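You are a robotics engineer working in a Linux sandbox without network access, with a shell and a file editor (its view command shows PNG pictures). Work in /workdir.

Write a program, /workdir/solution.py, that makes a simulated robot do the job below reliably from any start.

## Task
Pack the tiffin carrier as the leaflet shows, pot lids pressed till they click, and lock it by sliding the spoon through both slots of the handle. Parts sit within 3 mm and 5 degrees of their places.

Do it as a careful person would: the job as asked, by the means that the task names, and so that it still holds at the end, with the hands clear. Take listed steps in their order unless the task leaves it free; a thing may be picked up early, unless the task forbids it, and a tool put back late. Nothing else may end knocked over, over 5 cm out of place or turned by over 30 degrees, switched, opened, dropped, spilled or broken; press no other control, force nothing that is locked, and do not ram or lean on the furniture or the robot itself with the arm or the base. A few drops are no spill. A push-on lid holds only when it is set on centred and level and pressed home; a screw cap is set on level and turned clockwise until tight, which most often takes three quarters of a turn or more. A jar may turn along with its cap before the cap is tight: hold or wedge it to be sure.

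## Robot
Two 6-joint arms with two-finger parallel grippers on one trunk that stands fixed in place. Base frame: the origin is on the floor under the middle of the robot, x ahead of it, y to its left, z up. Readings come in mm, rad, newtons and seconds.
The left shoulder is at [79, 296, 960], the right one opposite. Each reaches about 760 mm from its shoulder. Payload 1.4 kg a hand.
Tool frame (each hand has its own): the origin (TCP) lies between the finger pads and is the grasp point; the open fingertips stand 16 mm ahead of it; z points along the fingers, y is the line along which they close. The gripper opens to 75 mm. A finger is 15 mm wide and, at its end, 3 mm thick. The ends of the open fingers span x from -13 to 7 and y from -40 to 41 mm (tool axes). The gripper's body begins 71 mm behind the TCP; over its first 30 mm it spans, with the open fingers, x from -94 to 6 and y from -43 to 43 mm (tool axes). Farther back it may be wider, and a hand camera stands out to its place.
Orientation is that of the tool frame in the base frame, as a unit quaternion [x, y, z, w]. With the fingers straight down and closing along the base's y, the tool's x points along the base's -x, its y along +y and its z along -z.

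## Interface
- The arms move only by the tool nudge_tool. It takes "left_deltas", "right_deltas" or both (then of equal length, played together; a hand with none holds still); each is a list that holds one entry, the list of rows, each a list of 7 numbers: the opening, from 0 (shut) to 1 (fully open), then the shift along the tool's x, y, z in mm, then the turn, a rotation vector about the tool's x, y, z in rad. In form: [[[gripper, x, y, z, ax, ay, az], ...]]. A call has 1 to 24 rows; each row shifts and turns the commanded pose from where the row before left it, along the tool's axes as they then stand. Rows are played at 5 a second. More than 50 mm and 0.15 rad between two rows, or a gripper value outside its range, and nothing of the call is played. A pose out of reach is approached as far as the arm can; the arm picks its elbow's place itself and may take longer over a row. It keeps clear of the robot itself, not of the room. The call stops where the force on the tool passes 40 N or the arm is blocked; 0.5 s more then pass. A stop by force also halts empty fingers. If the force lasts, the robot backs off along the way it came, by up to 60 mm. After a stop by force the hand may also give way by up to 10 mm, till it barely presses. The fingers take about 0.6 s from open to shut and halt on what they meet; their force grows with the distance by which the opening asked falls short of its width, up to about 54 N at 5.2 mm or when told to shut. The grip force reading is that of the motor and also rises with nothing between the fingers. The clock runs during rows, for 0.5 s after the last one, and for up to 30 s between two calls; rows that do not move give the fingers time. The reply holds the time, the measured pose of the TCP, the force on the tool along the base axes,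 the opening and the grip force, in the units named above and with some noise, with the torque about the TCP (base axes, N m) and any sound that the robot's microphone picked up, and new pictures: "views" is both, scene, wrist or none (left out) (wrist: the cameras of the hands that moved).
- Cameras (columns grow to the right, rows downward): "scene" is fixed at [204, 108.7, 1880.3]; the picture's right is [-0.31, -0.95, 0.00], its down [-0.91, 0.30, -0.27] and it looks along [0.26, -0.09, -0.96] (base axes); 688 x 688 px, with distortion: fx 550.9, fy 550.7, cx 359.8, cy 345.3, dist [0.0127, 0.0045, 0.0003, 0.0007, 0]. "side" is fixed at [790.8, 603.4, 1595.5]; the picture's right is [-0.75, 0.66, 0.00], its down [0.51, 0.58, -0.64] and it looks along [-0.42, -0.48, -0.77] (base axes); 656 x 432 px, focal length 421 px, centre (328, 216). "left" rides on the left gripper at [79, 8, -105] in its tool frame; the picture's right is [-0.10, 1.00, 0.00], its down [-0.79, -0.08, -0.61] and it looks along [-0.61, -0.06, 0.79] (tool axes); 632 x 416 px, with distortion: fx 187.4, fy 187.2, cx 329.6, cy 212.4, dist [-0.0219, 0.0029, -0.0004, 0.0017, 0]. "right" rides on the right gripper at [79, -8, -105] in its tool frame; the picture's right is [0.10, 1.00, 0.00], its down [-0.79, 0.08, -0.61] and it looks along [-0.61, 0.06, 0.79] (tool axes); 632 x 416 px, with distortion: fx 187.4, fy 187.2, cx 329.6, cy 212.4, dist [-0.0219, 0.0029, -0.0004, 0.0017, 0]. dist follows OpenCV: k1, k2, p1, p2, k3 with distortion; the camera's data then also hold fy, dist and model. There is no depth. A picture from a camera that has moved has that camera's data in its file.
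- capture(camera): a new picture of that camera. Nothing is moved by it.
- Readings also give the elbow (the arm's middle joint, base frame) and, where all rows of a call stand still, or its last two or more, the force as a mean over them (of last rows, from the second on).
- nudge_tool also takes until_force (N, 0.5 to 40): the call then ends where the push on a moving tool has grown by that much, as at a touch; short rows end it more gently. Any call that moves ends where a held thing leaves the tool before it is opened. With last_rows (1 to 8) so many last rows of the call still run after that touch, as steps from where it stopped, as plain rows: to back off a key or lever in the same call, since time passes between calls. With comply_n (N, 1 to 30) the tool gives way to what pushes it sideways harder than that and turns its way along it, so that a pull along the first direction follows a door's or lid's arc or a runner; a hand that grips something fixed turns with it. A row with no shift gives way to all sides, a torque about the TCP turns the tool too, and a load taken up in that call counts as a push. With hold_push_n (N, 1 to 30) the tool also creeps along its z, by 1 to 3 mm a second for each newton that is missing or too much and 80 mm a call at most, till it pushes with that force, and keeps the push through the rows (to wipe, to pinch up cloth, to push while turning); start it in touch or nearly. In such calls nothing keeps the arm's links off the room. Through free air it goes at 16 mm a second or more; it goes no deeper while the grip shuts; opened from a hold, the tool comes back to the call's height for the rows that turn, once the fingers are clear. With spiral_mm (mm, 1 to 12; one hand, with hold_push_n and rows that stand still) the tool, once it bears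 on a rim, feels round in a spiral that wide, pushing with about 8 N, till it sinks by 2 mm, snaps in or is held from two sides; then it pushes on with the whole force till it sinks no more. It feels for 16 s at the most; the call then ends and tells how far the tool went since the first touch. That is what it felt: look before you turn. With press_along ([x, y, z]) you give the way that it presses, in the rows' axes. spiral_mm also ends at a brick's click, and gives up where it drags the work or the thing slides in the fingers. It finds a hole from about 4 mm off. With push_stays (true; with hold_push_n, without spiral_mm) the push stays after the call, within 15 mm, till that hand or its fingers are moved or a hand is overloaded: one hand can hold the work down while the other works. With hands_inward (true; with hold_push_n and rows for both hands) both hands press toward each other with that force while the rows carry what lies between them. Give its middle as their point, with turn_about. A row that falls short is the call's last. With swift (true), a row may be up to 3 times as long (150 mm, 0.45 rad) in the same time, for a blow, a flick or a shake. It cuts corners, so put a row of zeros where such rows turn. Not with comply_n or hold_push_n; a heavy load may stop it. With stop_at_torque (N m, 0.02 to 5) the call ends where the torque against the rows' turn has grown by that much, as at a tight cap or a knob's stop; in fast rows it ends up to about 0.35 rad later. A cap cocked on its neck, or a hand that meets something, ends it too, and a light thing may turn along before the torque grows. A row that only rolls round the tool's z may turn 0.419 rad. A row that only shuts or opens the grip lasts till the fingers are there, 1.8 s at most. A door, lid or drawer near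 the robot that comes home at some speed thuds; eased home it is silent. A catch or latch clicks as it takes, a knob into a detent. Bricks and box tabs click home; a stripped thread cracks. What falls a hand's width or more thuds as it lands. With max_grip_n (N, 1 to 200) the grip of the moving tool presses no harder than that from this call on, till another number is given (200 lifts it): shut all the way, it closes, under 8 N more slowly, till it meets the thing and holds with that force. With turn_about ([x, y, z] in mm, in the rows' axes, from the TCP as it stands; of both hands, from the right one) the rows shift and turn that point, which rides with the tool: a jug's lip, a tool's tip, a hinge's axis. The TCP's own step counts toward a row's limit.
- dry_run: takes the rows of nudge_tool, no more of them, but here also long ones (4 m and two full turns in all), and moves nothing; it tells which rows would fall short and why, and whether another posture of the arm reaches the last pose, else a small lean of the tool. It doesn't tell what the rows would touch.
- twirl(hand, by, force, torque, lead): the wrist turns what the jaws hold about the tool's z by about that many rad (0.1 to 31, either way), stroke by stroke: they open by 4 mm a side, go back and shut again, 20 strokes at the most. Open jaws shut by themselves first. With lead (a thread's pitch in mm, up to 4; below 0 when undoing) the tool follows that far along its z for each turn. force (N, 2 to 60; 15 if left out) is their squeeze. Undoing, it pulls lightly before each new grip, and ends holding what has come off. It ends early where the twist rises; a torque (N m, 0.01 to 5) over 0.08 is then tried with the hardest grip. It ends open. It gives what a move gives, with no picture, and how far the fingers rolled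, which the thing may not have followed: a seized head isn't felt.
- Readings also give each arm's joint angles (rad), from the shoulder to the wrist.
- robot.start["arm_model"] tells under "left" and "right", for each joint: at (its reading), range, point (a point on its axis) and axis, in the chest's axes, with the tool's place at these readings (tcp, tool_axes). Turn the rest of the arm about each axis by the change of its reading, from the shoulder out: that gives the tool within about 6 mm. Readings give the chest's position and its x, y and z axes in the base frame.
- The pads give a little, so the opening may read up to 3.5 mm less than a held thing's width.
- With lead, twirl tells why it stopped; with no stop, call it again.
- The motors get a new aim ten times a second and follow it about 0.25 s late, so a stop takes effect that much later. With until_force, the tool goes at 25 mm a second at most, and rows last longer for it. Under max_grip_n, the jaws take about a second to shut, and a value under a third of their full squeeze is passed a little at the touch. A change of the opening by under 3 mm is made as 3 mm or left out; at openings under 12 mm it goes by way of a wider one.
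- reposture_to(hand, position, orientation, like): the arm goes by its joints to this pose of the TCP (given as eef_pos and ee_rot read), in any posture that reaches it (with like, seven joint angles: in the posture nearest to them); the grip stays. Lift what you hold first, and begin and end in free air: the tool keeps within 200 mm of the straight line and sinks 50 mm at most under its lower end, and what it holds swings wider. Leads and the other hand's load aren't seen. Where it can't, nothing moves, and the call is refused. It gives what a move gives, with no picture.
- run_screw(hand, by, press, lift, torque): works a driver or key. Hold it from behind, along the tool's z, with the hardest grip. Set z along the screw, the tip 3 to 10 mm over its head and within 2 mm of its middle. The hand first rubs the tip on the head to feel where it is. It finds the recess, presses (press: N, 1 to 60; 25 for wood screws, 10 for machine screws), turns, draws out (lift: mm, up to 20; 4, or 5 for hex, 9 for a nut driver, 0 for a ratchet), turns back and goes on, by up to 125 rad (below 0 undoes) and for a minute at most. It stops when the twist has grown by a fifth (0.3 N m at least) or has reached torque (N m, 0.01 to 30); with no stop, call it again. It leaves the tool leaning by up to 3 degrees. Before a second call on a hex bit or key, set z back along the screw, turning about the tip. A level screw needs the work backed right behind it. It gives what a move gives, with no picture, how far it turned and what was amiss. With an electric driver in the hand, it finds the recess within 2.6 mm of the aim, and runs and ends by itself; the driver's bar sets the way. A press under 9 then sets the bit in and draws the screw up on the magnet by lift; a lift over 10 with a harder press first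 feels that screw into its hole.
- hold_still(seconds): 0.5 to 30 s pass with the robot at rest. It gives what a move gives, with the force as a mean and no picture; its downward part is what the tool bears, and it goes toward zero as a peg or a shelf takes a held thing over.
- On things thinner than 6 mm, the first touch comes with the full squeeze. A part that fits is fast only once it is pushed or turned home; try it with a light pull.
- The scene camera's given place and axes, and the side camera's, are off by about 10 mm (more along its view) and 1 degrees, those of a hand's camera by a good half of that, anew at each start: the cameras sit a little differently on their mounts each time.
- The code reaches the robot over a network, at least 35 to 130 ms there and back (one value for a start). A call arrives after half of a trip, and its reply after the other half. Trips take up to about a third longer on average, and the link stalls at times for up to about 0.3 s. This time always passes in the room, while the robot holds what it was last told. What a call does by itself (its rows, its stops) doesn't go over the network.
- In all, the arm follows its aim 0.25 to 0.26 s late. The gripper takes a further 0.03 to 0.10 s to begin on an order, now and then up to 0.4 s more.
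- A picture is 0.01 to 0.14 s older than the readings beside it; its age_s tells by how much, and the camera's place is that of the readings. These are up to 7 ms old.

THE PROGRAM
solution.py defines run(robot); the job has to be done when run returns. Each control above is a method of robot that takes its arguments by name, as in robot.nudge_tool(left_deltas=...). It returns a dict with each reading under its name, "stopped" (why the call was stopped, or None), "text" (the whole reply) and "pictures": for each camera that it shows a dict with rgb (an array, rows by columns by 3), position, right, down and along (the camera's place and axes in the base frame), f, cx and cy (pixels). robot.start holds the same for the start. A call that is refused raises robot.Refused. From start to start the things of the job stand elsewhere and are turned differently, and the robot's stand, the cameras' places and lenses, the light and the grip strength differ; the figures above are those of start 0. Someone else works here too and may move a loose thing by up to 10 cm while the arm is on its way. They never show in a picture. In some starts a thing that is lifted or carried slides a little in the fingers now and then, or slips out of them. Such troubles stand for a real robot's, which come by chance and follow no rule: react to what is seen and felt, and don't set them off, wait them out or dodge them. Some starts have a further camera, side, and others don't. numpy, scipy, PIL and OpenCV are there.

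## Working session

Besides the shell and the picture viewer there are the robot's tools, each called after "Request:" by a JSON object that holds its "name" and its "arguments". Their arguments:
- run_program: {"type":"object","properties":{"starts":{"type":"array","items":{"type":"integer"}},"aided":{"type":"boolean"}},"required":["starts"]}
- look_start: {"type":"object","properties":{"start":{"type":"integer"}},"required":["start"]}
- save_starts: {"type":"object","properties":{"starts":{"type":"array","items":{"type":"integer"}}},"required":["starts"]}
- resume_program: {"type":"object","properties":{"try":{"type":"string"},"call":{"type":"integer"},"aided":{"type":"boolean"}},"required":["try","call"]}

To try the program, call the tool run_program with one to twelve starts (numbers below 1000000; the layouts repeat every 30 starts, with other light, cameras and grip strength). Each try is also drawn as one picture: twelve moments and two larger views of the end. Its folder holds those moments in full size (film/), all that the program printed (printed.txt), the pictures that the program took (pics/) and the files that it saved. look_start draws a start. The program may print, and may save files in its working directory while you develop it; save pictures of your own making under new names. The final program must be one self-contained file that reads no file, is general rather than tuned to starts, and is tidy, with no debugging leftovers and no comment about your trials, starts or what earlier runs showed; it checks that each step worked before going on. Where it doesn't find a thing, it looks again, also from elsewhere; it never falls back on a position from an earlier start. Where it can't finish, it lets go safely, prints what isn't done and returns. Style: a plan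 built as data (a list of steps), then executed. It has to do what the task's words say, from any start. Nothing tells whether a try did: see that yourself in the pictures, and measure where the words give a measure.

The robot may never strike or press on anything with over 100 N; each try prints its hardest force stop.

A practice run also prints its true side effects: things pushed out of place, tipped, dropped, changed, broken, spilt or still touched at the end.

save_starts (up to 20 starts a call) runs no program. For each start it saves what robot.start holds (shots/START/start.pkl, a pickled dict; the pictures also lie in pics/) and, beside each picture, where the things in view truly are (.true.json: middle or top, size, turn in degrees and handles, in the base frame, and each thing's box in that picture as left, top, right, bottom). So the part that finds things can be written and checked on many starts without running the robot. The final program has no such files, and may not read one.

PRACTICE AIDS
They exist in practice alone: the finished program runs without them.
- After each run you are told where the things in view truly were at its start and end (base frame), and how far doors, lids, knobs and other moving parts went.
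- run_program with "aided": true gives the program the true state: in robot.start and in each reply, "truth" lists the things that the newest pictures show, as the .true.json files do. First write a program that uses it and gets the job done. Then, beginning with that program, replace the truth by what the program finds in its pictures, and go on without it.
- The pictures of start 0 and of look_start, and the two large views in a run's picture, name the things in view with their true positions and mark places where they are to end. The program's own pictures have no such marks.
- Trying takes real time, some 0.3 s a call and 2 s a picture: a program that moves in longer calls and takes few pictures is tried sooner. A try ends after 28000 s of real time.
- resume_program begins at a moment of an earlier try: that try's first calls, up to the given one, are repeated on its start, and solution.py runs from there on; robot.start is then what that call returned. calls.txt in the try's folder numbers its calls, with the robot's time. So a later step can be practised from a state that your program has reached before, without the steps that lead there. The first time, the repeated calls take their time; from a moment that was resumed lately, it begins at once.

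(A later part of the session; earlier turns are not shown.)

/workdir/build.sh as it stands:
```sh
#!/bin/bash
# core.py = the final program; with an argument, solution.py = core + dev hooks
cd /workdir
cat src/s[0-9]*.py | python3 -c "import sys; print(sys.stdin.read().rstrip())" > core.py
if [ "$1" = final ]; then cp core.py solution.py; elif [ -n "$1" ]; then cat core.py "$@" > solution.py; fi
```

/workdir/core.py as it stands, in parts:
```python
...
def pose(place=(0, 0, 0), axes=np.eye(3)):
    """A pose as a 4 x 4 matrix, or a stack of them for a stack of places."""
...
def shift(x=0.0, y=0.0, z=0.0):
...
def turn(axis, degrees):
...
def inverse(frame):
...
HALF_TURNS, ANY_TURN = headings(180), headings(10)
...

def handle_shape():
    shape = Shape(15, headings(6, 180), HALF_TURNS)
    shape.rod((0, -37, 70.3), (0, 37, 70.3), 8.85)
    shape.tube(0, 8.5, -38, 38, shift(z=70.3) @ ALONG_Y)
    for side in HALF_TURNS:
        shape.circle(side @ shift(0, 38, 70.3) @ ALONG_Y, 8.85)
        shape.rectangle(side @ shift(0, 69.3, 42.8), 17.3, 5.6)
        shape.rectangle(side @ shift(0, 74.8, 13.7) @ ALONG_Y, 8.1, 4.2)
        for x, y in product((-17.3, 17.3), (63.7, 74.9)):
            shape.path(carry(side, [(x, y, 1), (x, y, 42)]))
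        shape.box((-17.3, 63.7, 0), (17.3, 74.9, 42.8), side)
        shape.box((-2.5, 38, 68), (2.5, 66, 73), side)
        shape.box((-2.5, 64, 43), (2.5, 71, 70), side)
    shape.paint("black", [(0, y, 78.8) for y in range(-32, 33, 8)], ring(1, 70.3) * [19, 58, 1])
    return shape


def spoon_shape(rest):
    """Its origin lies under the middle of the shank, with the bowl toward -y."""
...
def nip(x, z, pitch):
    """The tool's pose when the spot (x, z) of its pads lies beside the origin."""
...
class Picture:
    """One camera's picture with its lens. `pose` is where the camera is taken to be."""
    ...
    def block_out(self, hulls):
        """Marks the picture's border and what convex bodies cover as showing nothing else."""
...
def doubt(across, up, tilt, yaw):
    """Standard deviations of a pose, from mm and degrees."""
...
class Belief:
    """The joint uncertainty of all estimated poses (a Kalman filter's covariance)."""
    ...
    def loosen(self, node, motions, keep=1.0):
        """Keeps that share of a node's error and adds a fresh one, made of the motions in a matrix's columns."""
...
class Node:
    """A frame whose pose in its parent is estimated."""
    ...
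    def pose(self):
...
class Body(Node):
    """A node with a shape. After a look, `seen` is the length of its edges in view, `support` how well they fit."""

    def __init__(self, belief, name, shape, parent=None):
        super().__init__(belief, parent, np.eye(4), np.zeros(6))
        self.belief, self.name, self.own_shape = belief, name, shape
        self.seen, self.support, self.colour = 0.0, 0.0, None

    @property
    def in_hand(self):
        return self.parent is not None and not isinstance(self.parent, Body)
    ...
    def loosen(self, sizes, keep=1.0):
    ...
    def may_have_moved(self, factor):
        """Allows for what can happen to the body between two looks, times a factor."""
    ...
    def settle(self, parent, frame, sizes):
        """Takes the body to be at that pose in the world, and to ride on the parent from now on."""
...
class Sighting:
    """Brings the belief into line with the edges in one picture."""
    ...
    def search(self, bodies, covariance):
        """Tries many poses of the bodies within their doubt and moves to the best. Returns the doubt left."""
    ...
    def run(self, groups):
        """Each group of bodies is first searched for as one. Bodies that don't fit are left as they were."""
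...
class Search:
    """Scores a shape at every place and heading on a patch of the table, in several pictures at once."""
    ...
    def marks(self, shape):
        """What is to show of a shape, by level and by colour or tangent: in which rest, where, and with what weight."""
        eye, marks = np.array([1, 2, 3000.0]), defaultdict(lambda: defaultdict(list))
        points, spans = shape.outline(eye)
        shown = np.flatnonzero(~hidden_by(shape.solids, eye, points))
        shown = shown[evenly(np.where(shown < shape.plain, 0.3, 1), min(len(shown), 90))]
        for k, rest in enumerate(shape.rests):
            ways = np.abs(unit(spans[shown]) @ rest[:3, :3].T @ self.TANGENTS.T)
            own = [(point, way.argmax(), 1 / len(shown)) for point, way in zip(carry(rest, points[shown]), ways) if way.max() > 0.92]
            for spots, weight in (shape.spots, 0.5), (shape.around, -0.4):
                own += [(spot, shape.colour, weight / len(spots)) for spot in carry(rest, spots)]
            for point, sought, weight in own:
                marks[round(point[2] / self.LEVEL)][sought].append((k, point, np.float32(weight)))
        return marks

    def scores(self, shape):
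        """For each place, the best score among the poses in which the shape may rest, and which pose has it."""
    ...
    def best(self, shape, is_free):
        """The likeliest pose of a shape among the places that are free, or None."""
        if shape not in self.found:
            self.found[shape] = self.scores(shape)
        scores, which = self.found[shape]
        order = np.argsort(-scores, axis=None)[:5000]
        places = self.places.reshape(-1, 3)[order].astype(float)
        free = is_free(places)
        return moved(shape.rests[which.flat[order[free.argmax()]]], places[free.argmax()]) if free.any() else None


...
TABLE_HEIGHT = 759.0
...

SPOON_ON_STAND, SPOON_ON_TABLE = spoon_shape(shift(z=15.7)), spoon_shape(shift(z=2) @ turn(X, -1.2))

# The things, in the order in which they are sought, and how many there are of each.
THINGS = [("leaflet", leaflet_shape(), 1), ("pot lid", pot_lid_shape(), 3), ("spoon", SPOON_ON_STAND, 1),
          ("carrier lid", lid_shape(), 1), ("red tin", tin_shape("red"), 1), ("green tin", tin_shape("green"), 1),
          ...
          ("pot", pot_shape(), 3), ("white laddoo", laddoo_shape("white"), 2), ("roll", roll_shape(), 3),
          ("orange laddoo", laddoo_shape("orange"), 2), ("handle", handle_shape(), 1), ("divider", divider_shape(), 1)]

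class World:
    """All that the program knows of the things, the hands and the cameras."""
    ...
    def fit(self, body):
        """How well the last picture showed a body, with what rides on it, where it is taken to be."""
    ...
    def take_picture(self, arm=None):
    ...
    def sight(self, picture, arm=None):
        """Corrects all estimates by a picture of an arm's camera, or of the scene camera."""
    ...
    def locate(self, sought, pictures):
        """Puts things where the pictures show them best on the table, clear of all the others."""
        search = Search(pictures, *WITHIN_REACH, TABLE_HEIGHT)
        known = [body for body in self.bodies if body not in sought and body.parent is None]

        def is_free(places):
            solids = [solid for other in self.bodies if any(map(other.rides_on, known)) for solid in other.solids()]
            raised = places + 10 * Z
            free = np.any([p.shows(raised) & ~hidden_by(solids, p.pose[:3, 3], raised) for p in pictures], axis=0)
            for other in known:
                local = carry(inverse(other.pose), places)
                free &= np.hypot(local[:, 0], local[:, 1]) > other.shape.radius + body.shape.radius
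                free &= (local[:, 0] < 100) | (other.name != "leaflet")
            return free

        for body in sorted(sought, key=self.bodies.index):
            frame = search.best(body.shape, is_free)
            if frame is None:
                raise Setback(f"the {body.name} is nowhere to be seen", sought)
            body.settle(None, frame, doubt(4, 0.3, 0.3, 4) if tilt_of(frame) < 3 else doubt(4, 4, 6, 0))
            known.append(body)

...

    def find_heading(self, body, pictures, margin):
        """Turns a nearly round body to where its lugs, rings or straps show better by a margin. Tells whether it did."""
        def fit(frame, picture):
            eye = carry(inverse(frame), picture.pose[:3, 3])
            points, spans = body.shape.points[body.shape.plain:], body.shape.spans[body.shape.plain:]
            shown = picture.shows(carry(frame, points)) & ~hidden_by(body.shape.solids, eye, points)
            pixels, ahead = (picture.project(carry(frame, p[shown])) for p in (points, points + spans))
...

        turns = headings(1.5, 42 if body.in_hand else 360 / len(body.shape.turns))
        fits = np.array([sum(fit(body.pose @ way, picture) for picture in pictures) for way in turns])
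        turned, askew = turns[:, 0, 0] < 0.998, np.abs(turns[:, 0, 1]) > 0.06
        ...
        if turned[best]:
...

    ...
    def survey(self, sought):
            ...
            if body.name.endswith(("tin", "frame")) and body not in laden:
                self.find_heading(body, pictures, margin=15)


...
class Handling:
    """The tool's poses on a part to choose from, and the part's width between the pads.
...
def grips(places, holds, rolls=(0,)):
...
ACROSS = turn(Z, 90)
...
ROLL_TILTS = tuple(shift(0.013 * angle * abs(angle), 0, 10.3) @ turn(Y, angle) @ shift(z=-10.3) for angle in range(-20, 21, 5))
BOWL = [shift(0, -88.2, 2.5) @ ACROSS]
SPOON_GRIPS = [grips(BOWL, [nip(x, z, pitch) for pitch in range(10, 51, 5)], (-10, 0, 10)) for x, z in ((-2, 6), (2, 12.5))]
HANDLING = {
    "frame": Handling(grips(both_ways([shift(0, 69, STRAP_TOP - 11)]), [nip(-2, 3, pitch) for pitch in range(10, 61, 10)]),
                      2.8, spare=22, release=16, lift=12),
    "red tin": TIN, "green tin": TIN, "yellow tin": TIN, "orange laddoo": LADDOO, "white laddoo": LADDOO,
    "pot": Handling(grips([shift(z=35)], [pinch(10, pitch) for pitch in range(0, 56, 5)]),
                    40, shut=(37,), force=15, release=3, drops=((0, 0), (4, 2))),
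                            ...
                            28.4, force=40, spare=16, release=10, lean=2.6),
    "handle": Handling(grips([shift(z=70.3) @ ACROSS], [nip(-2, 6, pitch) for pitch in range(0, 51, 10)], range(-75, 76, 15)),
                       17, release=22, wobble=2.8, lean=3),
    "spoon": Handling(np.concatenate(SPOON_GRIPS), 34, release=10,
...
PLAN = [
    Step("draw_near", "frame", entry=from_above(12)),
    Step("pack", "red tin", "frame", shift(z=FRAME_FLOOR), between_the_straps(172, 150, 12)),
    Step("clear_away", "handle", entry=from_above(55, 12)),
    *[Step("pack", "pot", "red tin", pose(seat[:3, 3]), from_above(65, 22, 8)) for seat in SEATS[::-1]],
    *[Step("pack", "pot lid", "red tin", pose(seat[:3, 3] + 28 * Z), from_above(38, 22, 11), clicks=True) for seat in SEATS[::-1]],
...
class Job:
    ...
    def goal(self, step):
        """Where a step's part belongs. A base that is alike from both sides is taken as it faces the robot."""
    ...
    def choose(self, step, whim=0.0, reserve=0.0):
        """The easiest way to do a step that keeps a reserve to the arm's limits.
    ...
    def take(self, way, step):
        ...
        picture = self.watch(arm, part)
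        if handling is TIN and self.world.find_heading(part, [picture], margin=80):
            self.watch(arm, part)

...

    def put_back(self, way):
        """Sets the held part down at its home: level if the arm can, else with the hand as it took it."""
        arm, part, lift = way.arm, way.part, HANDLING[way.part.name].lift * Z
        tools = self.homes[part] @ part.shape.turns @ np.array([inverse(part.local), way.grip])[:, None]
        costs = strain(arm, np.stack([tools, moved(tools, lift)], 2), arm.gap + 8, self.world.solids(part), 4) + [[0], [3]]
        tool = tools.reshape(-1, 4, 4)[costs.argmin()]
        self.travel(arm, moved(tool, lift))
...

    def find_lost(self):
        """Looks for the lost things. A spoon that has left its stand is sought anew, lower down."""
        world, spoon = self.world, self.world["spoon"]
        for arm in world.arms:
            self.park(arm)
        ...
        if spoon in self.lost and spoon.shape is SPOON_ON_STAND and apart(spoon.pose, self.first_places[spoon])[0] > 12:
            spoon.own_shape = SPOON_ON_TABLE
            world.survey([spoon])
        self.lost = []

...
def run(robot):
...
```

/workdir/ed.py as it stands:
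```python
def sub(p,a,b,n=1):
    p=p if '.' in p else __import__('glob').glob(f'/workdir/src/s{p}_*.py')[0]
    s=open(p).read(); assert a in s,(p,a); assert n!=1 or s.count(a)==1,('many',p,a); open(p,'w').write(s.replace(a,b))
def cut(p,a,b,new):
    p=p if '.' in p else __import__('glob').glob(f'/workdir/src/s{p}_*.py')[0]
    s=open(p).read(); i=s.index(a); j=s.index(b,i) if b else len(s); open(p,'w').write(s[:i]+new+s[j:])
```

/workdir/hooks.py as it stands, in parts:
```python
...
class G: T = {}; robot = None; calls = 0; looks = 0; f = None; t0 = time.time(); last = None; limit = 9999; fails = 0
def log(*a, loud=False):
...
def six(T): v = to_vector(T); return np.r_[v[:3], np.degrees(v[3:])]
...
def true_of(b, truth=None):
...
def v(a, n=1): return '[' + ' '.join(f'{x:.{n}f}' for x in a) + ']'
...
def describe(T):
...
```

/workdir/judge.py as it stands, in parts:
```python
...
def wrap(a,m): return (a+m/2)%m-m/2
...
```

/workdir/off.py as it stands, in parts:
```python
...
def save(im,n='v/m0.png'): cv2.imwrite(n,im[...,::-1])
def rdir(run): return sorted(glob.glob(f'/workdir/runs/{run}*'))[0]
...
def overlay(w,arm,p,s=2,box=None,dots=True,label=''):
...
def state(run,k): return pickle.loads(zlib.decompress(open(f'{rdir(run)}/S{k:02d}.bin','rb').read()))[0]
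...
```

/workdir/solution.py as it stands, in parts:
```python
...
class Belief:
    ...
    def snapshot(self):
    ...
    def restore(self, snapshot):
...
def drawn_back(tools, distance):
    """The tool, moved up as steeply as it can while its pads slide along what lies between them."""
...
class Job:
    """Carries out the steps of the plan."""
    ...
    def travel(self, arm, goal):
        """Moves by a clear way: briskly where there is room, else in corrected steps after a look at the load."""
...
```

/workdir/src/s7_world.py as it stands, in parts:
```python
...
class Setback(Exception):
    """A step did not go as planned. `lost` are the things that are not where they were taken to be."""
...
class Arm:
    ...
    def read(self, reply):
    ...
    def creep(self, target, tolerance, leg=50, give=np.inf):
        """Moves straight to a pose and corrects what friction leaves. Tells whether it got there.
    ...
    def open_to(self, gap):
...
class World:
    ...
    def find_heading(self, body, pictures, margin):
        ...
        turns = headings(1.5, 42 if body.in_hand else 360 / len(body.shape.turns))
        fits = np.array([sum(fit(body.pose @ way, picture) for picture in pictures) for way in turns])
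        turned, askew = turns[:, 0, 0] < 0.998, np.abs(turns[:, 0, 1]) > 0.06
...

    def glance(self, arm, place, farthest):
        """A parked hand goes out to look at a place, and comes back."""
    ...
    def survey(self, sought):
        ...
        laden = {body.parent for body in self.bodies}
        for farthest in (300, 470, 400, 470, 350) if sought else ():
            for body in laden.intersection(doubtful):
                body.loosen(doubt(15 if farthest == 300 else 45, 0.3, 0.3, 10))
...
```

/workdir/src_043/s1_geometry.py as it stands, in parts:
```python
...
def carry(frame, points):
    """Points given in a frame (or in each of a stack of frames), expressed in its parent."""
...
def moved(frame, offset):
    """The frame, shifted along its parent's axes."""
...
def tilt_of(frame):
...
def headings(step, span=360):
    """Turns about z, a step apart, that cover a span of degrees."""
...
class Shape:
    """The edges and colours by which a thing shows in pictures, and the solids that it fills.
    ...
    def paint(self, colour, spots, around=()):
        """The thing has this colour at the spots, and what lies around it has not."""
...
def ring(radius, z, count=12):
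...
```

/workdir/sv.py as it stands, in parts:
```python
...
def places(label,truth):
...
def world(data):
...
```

View /workdir/v/m0.png

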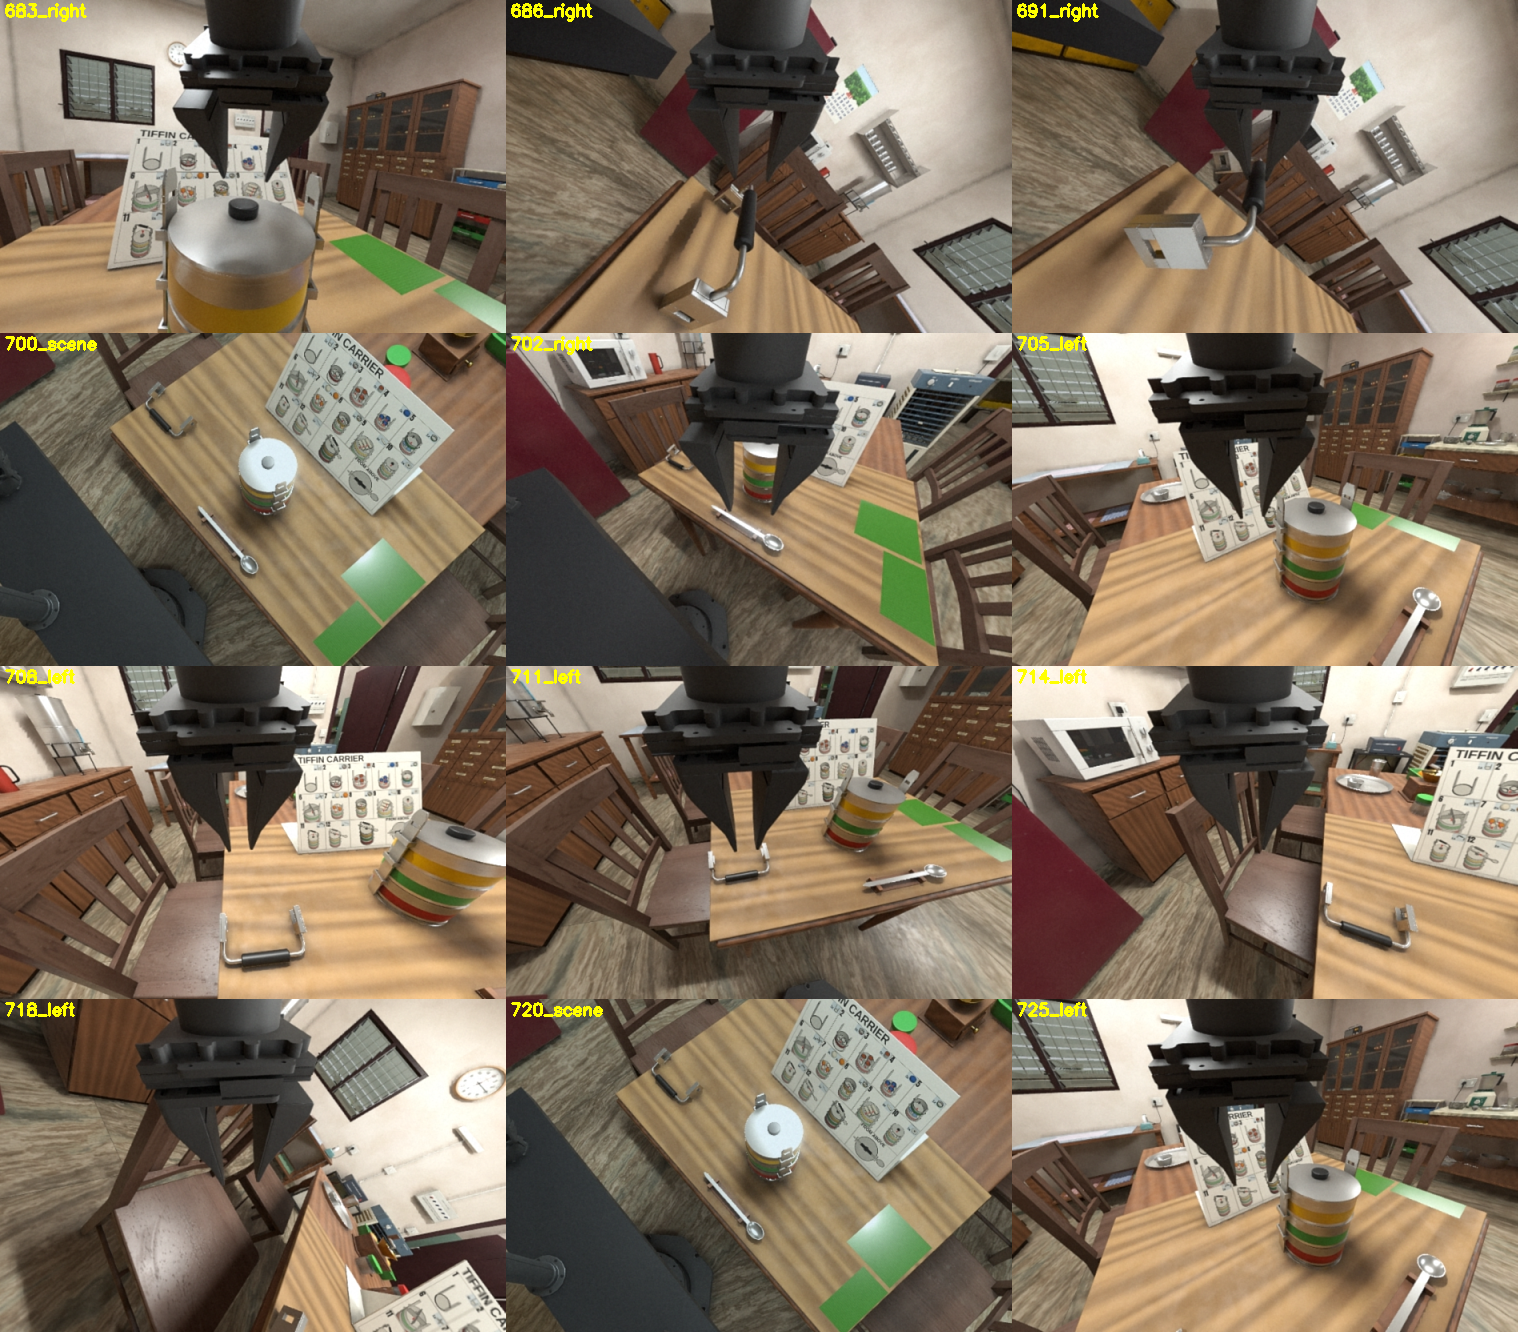

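```bash
cd /workdir && export OMP_NUM_THREADS=1 && python3 - <<'E'
import cv2,numpy as np
ims=[]
for n,(x,y) in (('714_left',(445,320)),('708_left',(325,340)),('702_right',(215,155)),('711_left',(292,245))):
    im=cv2.imread(f'runs/043_start253/pics/{n}.png')[::-1,::-1]; h=70 if n[:3] in('714','708') else 45
    ims.append(cv2.resize(np.ascontiguousarray(im[y-h:y+h,x-h:x+h]),(400,400),interpolation=cv2.INTER_CUBIC))
cv2.imwrite('v/m0.png',np.hstack(ims))
E
sed -n 1,60p src/s8_planning.py; cat > z9.py <<'E'
from off import *
import builtins,time
print=builtins.print
job=state(sys.argv[1],21); G.f=sys.stdout; G.quiet=True
h=job.world['handle']; H=HANDLING['handle']; home=h.pose; print(sys.argv[1],home[:3,3].round())
for name,gr in (('old',H.grips),('new',grips([shift(z=70.3) @ ACROSS], [nip(-2, z, pitch) for z in (6,12) for pitch in range(0, 51, 10)], range(-105, 106, 15)))):
  H.grips=gr
  for tilt in (90,107):
    txt=''
    for hd in (0,180,45,90):
        rest=turn(Y,tilt)@shift(-17.3,0,-42.8)
        h.local=pose(home[:3,3])@turn(Z,hd)@rest
        try: w=job.choose(PLAN[21]); txt+=' | %s %.0f pick %s put %s'%(w.arm.side[0],w.cost,describe(w.origin@w.grip),describe(job.goal(PLAN[21])@w.put_turn@w.grip))
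        except Setback: txt+=' | none'
    print(name,tilt,txt,flush=True)
E
(python3 z9.py 042_start224 > z4a.txt & python3 z9.py 042_start215 > z4b.txt; wait); cat z4a.txt z4b.txt
```

```text
# ---------------------------------------------------------------- planning

AMPLE = 30.0


def clearance(arm, tools, gap, solids, load=None):
    """For a stack of the tool's poses, how far the arm and its load stay from solids and from the table."""
    own = gripper_balls(gap) if load is None else np.r_[gripper_balls(gap), load]
    wrist = arm.linkage.balls(tools)
    points = np.concatenate([carry(tools, own[:, :3]), wrist[..., :3]], 1).reshape(-1, 3).astype(np.float32)
    radii = np.tile(np.r_[own[:, 3], wrist[0, :, 3]], len(tools)).astype(np.float32)
    x, y, z = np.ascontiguousarray(points.T)
    least = np.minimum(2 * (z - radii - TABLE_HEIGHT) + 2, AMPLE)
    lowest = (z - radii).min()
    for solid in solids:
        centre, half = solid.bounds
        if centre[2] + half[2] + AMPLE < lowest:
            continue
        near = np.flatnonzero(np.abs(y - np.float32(centre[1])) - radii < half[1] + AMPLE)
        for column, k in (z, 2), (x, 0):
            near = near[np.abs(column[near] - centre[k]) - radii[near] < half[k] + AMPLE]
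        if len(near):
            least[near] = np.minimum(least[near], solid.distance(points[near]) - radii[near])
    return least.reshape(len(tools), -1).min(1)


def drawn_back(tools, distance):
    """The tool, moved up as steeply as it can while its pads slide along what lies between them."""
    across = tools[..., :3, 1]
    return moved(tools, distance * unit(Z - across * across[..., 2:]))


def strain(arm, paths, gap, solids, wanted, reserve=0.0):
    """How near each path, a row of the tool's poses, comes to the arm's limits, to obstacles and to a level view."""
    flat = paths.reshape((-1,) + paths.shape[-3:])
    room = np.full(len(flat), -1.0)
    likely = np.flatnonzero(arm.linkage.room(flat[:, 0]) > -25)
    room[likely] = arm.room(flat[likely]).min(1) - reserve
    cost, reached = np.full(len(flat), np.inf), np.flatnonzero(room > 1.5)
    if len(reached):
        clear = clearance(arm, flat[reached].reshape(-1, 4, 4), gap, solids).reshape(len(reached), -1).min(1)
        slope = flat[reached, 0, 2, :3] @ unit(arm.camera.local[:3, 3])
        crowding = 10 * np.exp(-np.maximum(clear, -4) / wanted) + 2 * np.maximum(-4 - clear, 0)
        cost[reached] = 10 * np.exp(-room[reached] / 4) + crowding + 4 * np.exp(-10 * slope)
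    return cost.reshape(paths.shape[:-3])


def waypoints(arm, goal, count):
    """Poses through which a way may lead, and which of them the hand has passed before.

    The others lie beside each end, on arcs about the shoulder, and at random between the ends.
    """
    start, shoulder = arm.pose, pose(arm.linkage.base)
    random, nodes = np.random.default_rng(count), [start, goal]
    for frame in arm.passed[:-40:-1]:
        if all(sum(apart(frame, node)) > 8 for node in nodes):
            nodes.append(frame)
    known = len(nodes)
    sweep = np.diff([np.degrees(np.arctan2(*(end - shoulder)[1::-1, 3])) for end in (start, goal)])[0]
    for (end, sign), part in product(((start, 1), (goal, -1)), (1 / 3, 2 / 3, 1)):
042_start224 [446. 444. 759.]
old 90  | l 3 pick h-90 p0 r-15 put h-102 p1 r75 | l 3 pick h90 p0 r-15 put h-102 p1 r75 | l 4 pick h135 p-0 r15 put h78 p-1 r-75 | l 3 pick h-0 p0 r-15 put h-102 p1 r75
old 107  | none | l 55 pick h90 p0 r-32 put h-102 p1 r75 | none | l 60 pick h-0 p10 r-32 put h-102 p11 r75
new 90  | l 3 pick h-90 p0 r-15 put h-102 p1 r75 | l 2 pick h90 p0 r-30 put h-103 p0 r60 | l 3 pick h-45 p20 r-15 put h-102 p21 r75 | l 2 pick h-0 p20 r-30 put h-103 p20 r60
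new 107  | l 17 pick h-90 p0 r-17 put h22 p55 r90 | l 15 pick h90 p0 r-17 put h22 p55 r90 | l 25 pick h135 p-0 r17 put h-158 p-55 r-90 | l 15 pick h-0 p0 r-17 put h22 p55 r90
042_start215 [436. 295. 759.]
old 90  | l 3 pick h-90 p0 r-15 put h-103 p0 r75 | l 2 pick h90 p0 r-15 put h-103 p0 r75 | l 3 pick h-45 p0 r-15 put h-103 p0 r75 | l 2 pick h-0 p0 r-15 put h-103 p0 r75
old 107  | none | l 55 pick h90 p0 r-32 put h-103 p0 r75 | l 64 pick h-45 p20 r-32 put h-103 p20 r75 | l 55 pick h-0 p0 r-32 put h-103 p0 r75
new 90  | l 3 pick h-90 p0 r-15 put h-103 p0 r75 | l 2 pick h90 p0 r-30 put h-103 p0 r60 | l 3 pick h-45 p10 r-15 put h-103 p10 r75 | l 2 pick h-0 p0 r-30 put h-103 p0 r60
new 107  | l 16 pick h-90 p0 r-17 put h-67 p36 r90 | l 14 pick h90 p0 r-17 put h-67 p36 r90 | l 15 pick h-45 p0 r-17 put h-67 p36 r90 | l 14 pick h-0 p0 r-17 put h-67 p36 r90
```

View /workdir/v/m0.png

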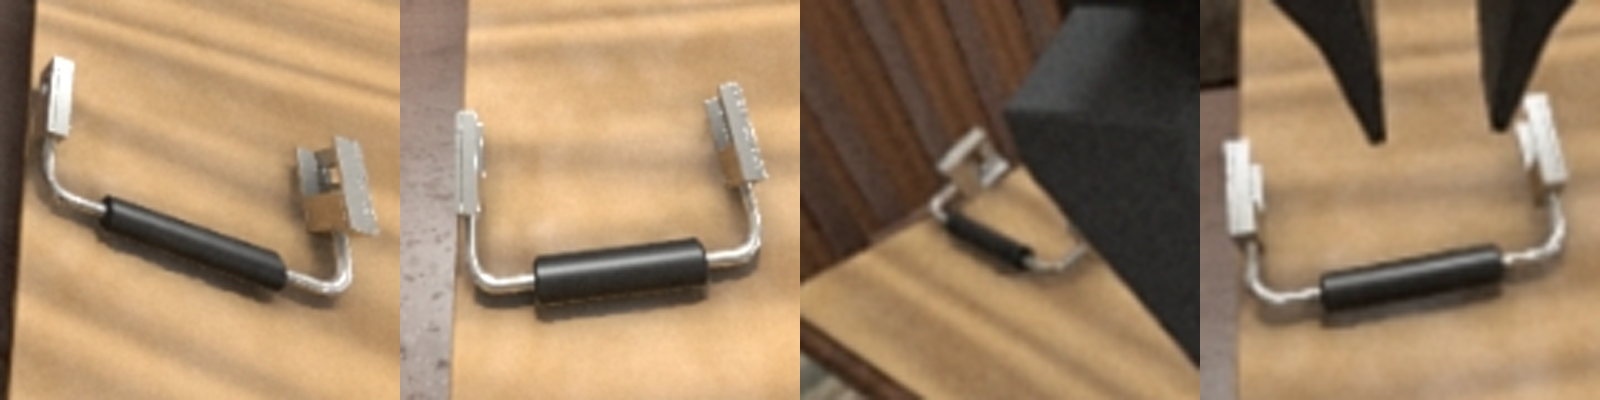

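```bash
cd /workdir && export OMP_NUM_THREADS=1 && python3 - <<'E'
from ed import *
sub('2','''def handle_shape():
    shape = Shape(15, headings(6, 180), HALF_TURNS)''','''def handle_shape(rests):
    shape = Shape(15, rests, HALF_TURNS)''')
sub('2','''    shape.paint("black", [(0, y, 78.8) for y in range(-32, 33, 8)], ring(1, 70.3) * [19, 58, 1])
''','''    bar = pose(70.3 * Z, rests[0, :3, :3].T)
    shape.paint("black", carry(bar, [(0, y, 8.5) for y in range(-32, 33, 8)]), carry(bar, ring(1, 0) * [19, 58, 1]))
''')
sub('6','np.array([1, 2, 3000.0]), defaultdict','3000 * shape.rests[0, 2, :3] + (1, 2, 0), defaultdict')
sub('7','("handle", handle_shape(), 1)','("handle", HANDLE_UPRIGHT, 1)')
sub('7','''spoon_shape(shift(z=2) @ turn(X, -1.2))
''','''spoon_shape(shift(z=2) @ turn(X, -1.2))
HANDLE_UPRIGHT = handle_shape(headings(6, 180))
HANDLE_TOPPLED = handle_shape(headings(6) @ shift(z=17.4) @ turn(Y, 107) @ shift(z=-40))
''')
E
./build.sh; sed -n 1,284p src/s1_geometry.py | grep -n -A26 "^class Shape"; grep -n -A4 "^def headings\|^def nip" src/*.py; cat > z10.py <<'E'
from sv import *
import builtins,json
print=builtins.print
d=rdir('043_start253')
def load(n):
    f=glob.glob(f'{d}/pics/{n}_*.png')[0]; data=json.load(open(f[:-3]+'json')); data['rgb']=cv2.imread(f)[...,::-1].copy(); p=Picture(data); p.rgb=data['rgb']; p.block_out([]); return p
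ims=[]
for n in (700,708,711,714):
    p=load(n); S=Search([p],(380,150),(580,350),TABLE_HEIGHT); txt=''
    for name,shape in (('up',HANDLE_UPRIGHT),('90',handle_shape(headings(6)@shift(z=17.4)@turn(Y,90)@shift(z=-40))),('107',HANDLE_TOPPLED)):
        sc,wh=S.scores(shape); k=sc.argmax(); T=moved(shape.rests[wh.flat[k]],S.places.reshape(-1,3)[k].astype(float))
        B=Belief(); cam=Node(B,None,p.pose.copy(),np.r_[1,1,1,.002,.002,.002]); b=Body(B,'handle',shape); b.settle(None,T,doubt(6,6,8,4))
        for _ in range(2): Sighting(B,p,cam,[b]).run([[b]]); b.loosen(doubt(2,2,2,1))
        txt+=' | %s %.2f -> s%.2f tilt %.0f z %.0f'%(name,sc.max(),b.support,tilt_of(b.pose),carry(b.pose,70.3*Z)[2]-759)
    print(n,txt)
E
python3 z10.py
```

```text
197:class Shape:
198-    """The edges and colours by which a thing shows in pictures, and the solids that it fills.
199-
200-    No other thing on the table can come within `radius` of its origin. `rests` are the poses in which it
201-    is sought there, `turns` leave it as it is, and `shown` tells which of its six motions can be seen.
202-    `slack` tells how readily it shifts between the fingers, and `gripped` is the shape that it has there.
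203-    Its first `plain` points are a rim that other things have too. All its edges are stretched by `scale`.
204-    """
205-
206-    SPACING = 2.5
207-
208-    def __init__(self, radius=0.0, rests=STILL, turns=STILL, shown=(1, 1, 1, 1, 1, 1), slack=1.0):
209-        self.radius, self.rests, self.turns, self.shown, self.slack = radius, rests, turns, np.array(shown), slack
210-        self.points = np.zeros((0, 3))
211-        self.spans = np.zeros((0, 3))
212-        self.rods = []
213-        self.globes = []
214-        self.solids = []
215-        self.plain, self.colour, self.scale, self.gripped = 0, None, np.ones(3), self
216-        self.spots = self.around = np.zeros((0, 3))
217-
218-    def path(self, corners, closed=False, spacing=SPACING):
219-        corners = np.asarray(corners, float)
220-        if closed:
221-            corners = np.r_[corners, corners[:1]]
222-        for a, b in zip(corners[:-1], corners[1:]):
223-            count = max(1, round(np.linalg.norm(b - a) / spacing))
src/s1_geometry.py:94:def headings(step, span=360):
src/s1_geometry.py-95-    """Turns about z, a step apart, that cover a span of degrees."""
src/s1_geometry.py-96-    return np.array([turn(Z, angle) for angle in np.arange(-span / 2, span / 2, step)])
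src/s1_geometry.py-97-
src/s1_geometry.py-98-
--
src/s2_parts.py:230:def nip(x, z, pitch):
src/s2_parts.py-231-    """The tool's pose when the spot (x, z) of its pads lies beside the origin."""
src/s2_parts.py-232-    return pointing(0, pitch) @ shift(-x, 0, -z)
src/s2_parts.py-233-
src/s2_parts.py-234-
700  | up 0.21 -> s0.06 tilt 1 z 85 | 90 0.27 -> s0.25 tilt 96 z 12 | 107 0.27 -> s0.30 tilt 105 z 11
708  | up 0.23 -> s0.12 tilt 1 z 85 | 90 0.30 -> s0.31 tilt 89 z 23 | 107 0.28 -> s0.32 tilt 101 z 17
711  | up 0.25 -> s0.10 tilt 0 z 70 | 90 0.34 -> s0.36 tilt 89 z 20 | 107 0.33 -> s0.47 tilt 106 z 13
714  | up 0.23 -> s0.16 tilt 1 z 78 | 90 0.28 -> s0.40 tilt 104 z 5 | 107 0.27 -> s0.45 tilt 108 z 7
```

```bash
cd /workdir && export OMP_NUM_THREADS=1 && python3 - <<'E'
from ed import *
sub('2','''def handle_shape(rests):
    shape = Shape(15, rests, HALF_TURNS)''','''def handle_shape(rest, span):
    shape = Shape(15, headings(6, span) @ rest, HALF_TURNS)''')
sub('2','rests[0, :3, :3].T','rest[:3, :3].T')
sub('7','''HANDLE_UPRIGHT = handle_shape(headings(6, 180))
HANDLE_TOPPLED = handle_shape(headings(6) @ shift(z=17.4) @ turn(Y, 107) @ shift(z=-40))
''','''HANDLE_UPRIGHT, HANDLE_TOPPLED = handle_shape(shift(), 180), handle_shape(shift(z=17.4) @ turn(Y, 107) @ shift(z=-40), 360)
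HANDLE_SWIVELS = np.array([shift(z=70.3) @ turn(Y, angle) @ shift(z=-70.3) for angle in range(-70, 71, 2)])
''')
sub('5','''    """A node with a shape. After a look, `seen` is the length of its edges in view, `support` how well they fit."""
''','''    """A node with a shape, which is sought in any of its `postures`.

    After a look, `seen` is the length of its edges in view, `support` how well they fit.
    """
''')
sub('5','self.belief, self.name, self.own_shape = belief, name, shape','self.belief, self.name, self.own_shape, self.postures = belief, name, shape, [shape]')
sub('6','"""The likeliest pose of a shape among the places that are free, or None."""','"""The best score of a shape among the places that are free, with its pose there."""')
sub('6','''        return moved(shape.rests[which.flat[order[free.argmax()]]], places[free.argmax()]) if free.any() else None
''','''        if not free.any():
            return -np.inf, None
        k = free.argmax()
        return scores.flat[order[k]], moved(shape.rests[which.flat[order[k]]], places[k])
''')
sub('7','''            frame = search.best(body.shape, is_free)
''','''            finds = [(*search.best(shape, is_free), shape) for shape in body.postures]
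            _, frame, body.own_shape = max(finds, key=lambda find: find[0])
''')
sub('9','''            spoon.own_shape = SPOON_ON_TABLE
''','''            spoon.postures = [SPOON_ON_TABLE]
''')
sub('9','''        """Looks for the lost things. A spoon that has left its stand is sought anew, lower down."""
        world, spoon = self.world, self.world["spoon"]
''','''        """Looks for the lost things. A handle that was held may have toppled, and a spoon may have left its stand."""
        world, handle, spoon = self.world, self.world["handle"], self.world["spoon"]
        if handle in self.homes:
            handle.postures = [HANDLE_UPRIGHT, HANDLE_TOPPLED]
''')
sub('7','''    def find_heading(self, body, pictures, margin):
        """Turns a nearly round body to where its lugs, rings or straps show better by a margin. Tells whether it did."""''','''    def find_turn(self, body, turns, pictures, margin):
        """Gives a body that one of the turns in which its lugs, straps or sleeves show better by a margin. Tells whether it did."""''')
sub('7','''        turns = headings(1.5, 42 if body.in_hand else 360 / len(body.shape.turns))
''','')
sub('7','self.find_heading(body, pictures, margin=15)','self.find_turn(body, headings(1.5, 360 / len(body.shape.turns)), pictures, margin=15)')
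sub('9','self.world.find_heading(part, [picture], margin=80)','self.world.find_turn(part, headings(1.5, 42), [picture], margin=80)')
sub('9','''        arm, part, lift = way.arm, way.part, HANDLING[way.part.name].lift * Z
''','''        arm, part, lift = way.arm, way.part, HANDLING[way.part.name].lift * Z
        if part.name == "handle":
            self.find_swivel(arm, part)
''')
sub('9','''    def put_back(self, way):''','''    def find_swivel(self, arm, handle):
        """Finds how far the handle's round bar has rolled between the pads."""
        picture = self.world.take_picture(arm)
        if self.world.find_turn(handle, HANDLE_SWIVELS, [picture], margin=30):
            handle.may_have_moved(2)
            self.world.sight(picture, arm)

    def put_back(self, way):''')
sub('9','''BOWL = [''','''BAR = [shift(z=70.3) @ ACROSS]
HANDLE_GRIPS = [grips(BAR, [nip(x, z, pitch) for pitch in range(0, 51, 10)], rolls)
                for x, z, rolls in ((-2, 6, range(-75, 76, 15)), (1, 12, (-105, -97, -90, 90, 97, 105)))]
BOWL = [''')
sub('9','''    "handle": Handling(grips([shift(z=70.3) @ ACROSS], [nip(-2, 6, pitch) for pitch in range(0, 51, 10)], range(-75, 76, 15)),
                       17, release=22, wobble=2.8, lean=3),''','''    "handle": Handling(np.concatenate(HANDLE_GRIPS), 17, release=22, wobble=2.8, lean=3,
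                       costs=np.repeat((0, 12), [len(kind) for kind in HANDLE_GRIPS])),''')
E
./build.sh; python3 t15.py; cat > z11.py <<'E'
from sv import *
import builtins,json
print=builtins.print
d=rdir('043_start253')
def load(n):
    f=glob.glob(f'{d}/pics/{n}_*.png')[0]; data=json.load(open(f[:-3]+'json')); data['rgb']=cv2.imread(f)[...,::-1].copy(); p=Picture(data); p.rgb=data['rgb']; p.block_out([]); return p
for n in (700,708,714,394,511,396):
    p=load(n); S=Search([p],(380,150),(580,350),TABLE_HEIGHT); print(n,['%.2f'%S.scores(s)[0].max() for s in (HANDLE_UPRIGHT,HANDLE_TOPPLED)])
# the real swivel: handle where it stood in look 686, lifted 55 mm
p=load(686); B=Belief(); cam=Node(B,None,p.pose.copy(),np.r_[1,1,1,.002,.002,.002]); b=Body(B,'handle',HANDLE_UPRIGHT)
S=Search([p],(380,150),(580,350),TABLE_HEIGHT); b.settle(None,S.best(HANDLE_UPRIGHT,lambda x:np.ones(len(x),bool))[1],doubt(6,6,5,4))
for _ in range(2): Sighting(B,p,cam,[b]).run([[b]]); b.loosen(doubt(2,2,2,1))
print(six(b.pose),b.support); T=moved(b.pose,52*Z); p=load(691); cam.local=p.pose.copy(); b.settle(None,T,doubt(2,2,2,2))
print(World.find_turn(None,b,HANDLE_SWIVELS,[p],30),six(inverse(T)@b.pose)); b.loosen(doubt(2,2,3,2)); Sighting(B,p,cam,[b]).run([[b]]); print(six(inverse(T)@b.pose),b.support)
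class W: belief=B; bodies=[b]
save(overlay(W,None,p,1.5)[::-1,::-1])
E
python3 z11.py; sed -n 120,150p hooks.py; cat mk.py
```

```text
['__getitem__']
[]
700 ['0.23', '0.27']
708 ['0.26', '0.28']
714 ['0.29', '0.28']
394 ['0.27', '0.24']
511 ['0.27', '0.25']
396 ['0.36', '0.32']
[403.8 273.9 768.6   2.8  -0.2  -1.4] 0.46382910172809844
False [ 0.  0.  0. -0.  0. -0.]
[ 0.2  0.8  0.4  0.1 -0.   0.2] 0.09065609809695883
            log(f'STEP {k} {PLAN[k].name} call {G.calls} real {time.time() - G.t0:.0f} cpu {time.process_time():.0f}', {a: (b[0], round(b[1])) for a, b in G.T.items()})
            ok = job.do(PLAN[k]); report(job, PLAN[k])
            if not ok:
                log('FAILED', k, PLAN[k].name, loud=True); G.fails += 1; job.finish()
                if G.fails > 2 or any(a.load for a in job.world.arms) or PLAN[k].name.endswith('tin'): break
                job.packed += job.candidates(PLAN[k])[:1]
        open(f'S{k + 1:02d}.bin', 'wb').write(zlib.compress(pickle.dumps((job, k + 1, G.calls, G.looks))))
        job.finish(); log('DONE call', G.calls, *job.faults, loud=True)
    except Exception:
        log(traceback.format_exc()[-1500:]); print(traceback.format_exc().splitlines()[-1])
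    log('END', G.calls, round(time.time() - G.t0), round(time.process_time()), G.T, (G.last or {}).get('time_s'), time.time())
_loc = World.locate
def _locked(w, s, p):
    import fcntl
    try: f = open('/tmp/loc%d' % (os.getpid() % 3), 'w'); fcntl.flock(f, fcntl.LOCK_EX)
    except OSError: f = None
    try: return _loc(w, s, p)
    finally: f and f.close()
World.locate = _locked
# mk.py SPEC [run step]: builds the dev solution.py. SPEC like "0-22" or "0-22;5:0,1,9,15-22" (per start subsets); with run and step it holds the state saved before that step
import sys,base64,subprocess,re,os,pickle
subprocess.run(['./build.sh']); state=''; S={}
for part in sys.argv[1].split(';'):
    who,_,ks=part.rpartition(':'); ks=[k for r in ks.split(',') for k in range(int(r.split('-')[0]),int(r.split('-')[-1])+1)]
    for n in who.split(',') if who else [None]:
        if n is not None: s=pickle.load(open(f'shots/{n}/start.pkl','rb')); n=round(float(s['left_eef_pos'][0]+s['right_eef_pos'][1]),1)
        S[n]=ks
if len(sys.argv)>3:
    import glob; d=glob.glob(f'runs/{sys.argv[2]}*')[0]; k=int(sys.argv[3]); state=base64.b64encode(open(f'{d}/S{k:02d}.bin','rb').read()).decode()
    print(d,[l for l in open(d+'/log.txt') if l.startswith((f'STEP {k} ','DONE'))])
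extra=open('extra.py').read() if os.environ.get('X') else ''
open('solution.py','w').write(open('core.py').read()+open('hooks.py').read()+extra+f'\nSUBSETS={S}\nDUMP={os.environ.get("DUMP",1)}\nSTATE="{state}"\n')
```

View /workdir/v/m0.png

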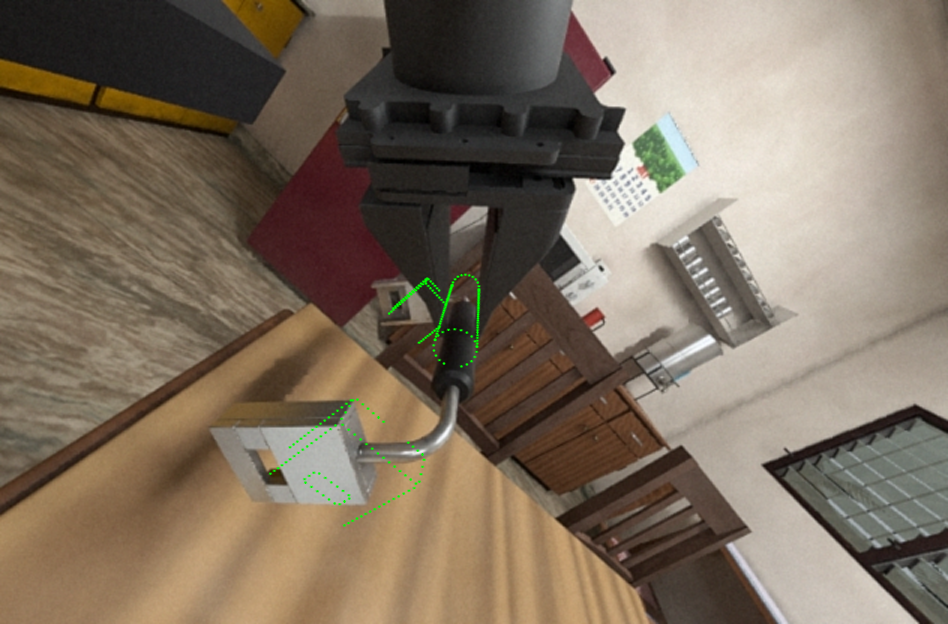

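```bash
cd /workdir && export OMP_NUM_THREADS=1 && python3 - <<'E'
from ed import *
sub('6','"""The best score of a shape among the places that are free, with its pose there."""','"""The likeliest pose of a shape among the places that are free, or None."""')
sub('6','''        if not free.any():
            return -np.inf, None
        k = free.argmax()
        return scores.flat[order[k]], moved(shape.rests[which.flat[order[k]]], places[k])
''','''        return moved(shape.rests[which.flat[order[free.argmax()]]], places[free.argmax()]) if free.any() else None
''')
sub('7','''            finds = [(*search.best(shape, is_free), shape) for shape in body.postures]
            _, frame, body.own_shape = max(finds, key=lambda find: find[0])
''','''            frame = search.best(body.shape, is_free)
''')
sub('7','''        for farthest in (300, 470, 400, 470, 350) if sought else ():
''','''        for attempt, farthest in enumerate((300, 470, 400, 470, 350) if sought else ()):
            for body in doubtful:
                body.own_shape = body.postures[attempt % len(body.postures)]
''')
sub('5','which is sought in any of its `postures`','which is sought in each of its `postures` in turn')
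sub('7','''    def find_turn(self, body, turns, pictures, margin):
        """Gives a body that one of the turns in which its lugs, straps or sleeves show better by a margin. Tells whether it did."""''','''    def find_heading(self, body, pictures, margin):
        """Turns a nearly round body to where its lugs, rings or straps show better by a margin. Tells whether it did."""''')
sub('7','''        fits = np.array([sum(fit(''','''        turns = headings(1.5, 42 if body.in_hand else 360 / len(body.shape.turns))
        fits = np.array([sum(fit(''')
sub('7','self.find_turn(body, headings(1.5, 360 / len(body.shape.turns)), pictures, margin=15)','self.find_heading(body, pictures, margin=15)')
sub('9','self.world.find_turn(part, headings(1.5, 42), [picture], margin=80)','self.world.find_heading(part, [picture], margin=80)')
sub('7','''HANDLE_SWIVELS = np.array([shift(z=70.3) @ turn(Y, angle) @ shift(z=-70.3) for angle in range(-70, 71, 2)])
''','')
sub('9','''    def find_swivel(self, arm, handle):
        """Finds how far the handle's round bar has rolled between the pads."""
        picture = self.world.take_picture(arm)
        if self.world.find_turn(handle, HANDLE_SWIVELS, [picture], margin=30):
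            handle.may_have_moved(2)
            self.world.sight(picture, arm)

''','')
sub('9','self.find_swivel(arm, part)','self.world.find_swivel(arm, part)')
sub('7','''    def glance(self''','''    def find_swivel(self, arm, handle):
        """Finds how far the round bar of the held handle has rolled between the pads."""
        picture, before, outcomes = self.take_picture(arm), self.belief.snapshot(), []
        for angle in range(-60, 61, 12):
            self.belief.restore(before)
            handle.local = handle.local @ shift(z=70.3) @ turn(Y, angle) @ shift(z=-70.3)
            for factor in 4, 1:
                handle.may_have_moved(factor)
                self.sight(picture, arm)
            outcomes.append((handle.seen * (handle.support - 0.15), self.belief.snapshot()))
        self.belief.restore(max(outcomes, key=lambda outcome: outcome[0])[1])

    def glance(self''')
E
./build.sh; python3 t15.py; diff src_043/s7_world.py src/s7_world.py | head -60
cat > extra.py <<'E'

_put = Job.put
def put(job, way, step):
    if step.name != 'handle' or getattr(G, 'done', 0): return _put(job, way, step)
    G.done = 1; arm, part = way.arm, way.part; home = job.homes[part]; x, y = home[:2, 3]
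    mode = 'near' if x < 385 and y < 0 else 'far' if y < 0 else 'swivel' if x > 385 else 'swivel2'
    log('EXPERIMENT', mode, loud=True)
    if mode.startswith('swivel'):
        part.local = part.local @ shift(z=70.3) @ turn(Y, 30 if mode == 'swivel' else -41) @ shift(2, 3, -70.3)
        log('believed', v(six(part.pose))); return _put(job, way, step)
    s = -1 if mode == 'near' else 1; flip = home[0, 0] < 0
    T = pose((x - 22 * s, y, TABLE_HEIGHT + 3)) @ turn(Z, 8) @ turn(Y, 32 * s) @ shift(-17.3 * s) @ turn(Z, 180 * flip)
    tool = T @ inverse(part.local); job.travel(arm, moved(tool, 45 * Z)); arm.creep(tool, 2)
    arm.load = None; arm.open_to(60); arm.creep(drawn_back(arm.pose, 70), 6); part.settle(None, home, np.zeros(6)); job.trail = []
    raise Setback('dropped', [part])
Job.put = put
wrap(World, 'find_swivel', lambda r, w, arm, h: log('SWIVEL', v(six(h.pose)), h.support, true_of(h), loud=True))
E
X=1 python3 mk.py 21 && python3 -c "import ast;ast.parse(open('solution.py').read())"
```

```text
['__getitem__']
[]
179a180
> HANDLE_UPRIGHT, HANDLE_TOPPLED = handle_shape(shift(), 180), handle_shape(shift(z=17.4) @ turn(Y, 107) @ shift(z=-40), 360)
186c187
<           ("orange laddoo", laddoo_shape("orange"), 2), ("handle", handle_shape(), 1), ("divider", divider_shape(), 1)]
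---
>           ("orange laddoo", laddoo_shape("orange"), 2), ("handle", HANDLE_UPRIGHT, 1), ("divider", divider_shape(), 1)]
282a284,295
>     def find_swivel(self, arm, handle):
>         """Finds how far the round bar of the held handle has rolled between the pads."""
>         picture, before, outcomes = self.take_picture(arm), self.belief.snapshot(), []
>         for angle in range(-60, 61, 12):
>             self.belief.restore(before)
>             handle.local = handle.local @ shift(z=70.3) @ turn(Y, angle) @ shift(z=-70.3)
>             for factor in 4, 1:
>                 handle.may_have_moved(factor)
>                 self.sight(picture, arm)
>             outcomes.append((handle.seen * (handle.support - 0.15), self.belief.snapshot()))
>         self.belief.restore(max(outcomes, key=lambda outcome: outcome[0])[1])
> 
294c307,309
<         for farthest in (300, 470, 400, 470, 350) if sought else ():
---
>         for attempt, farthest in enumerate((300, 470, 400, 470, 350) if sought else ()):
>             for body in doubtful:
>                 body.own_shape = body.postures[attempt % len(body.postures)]
```

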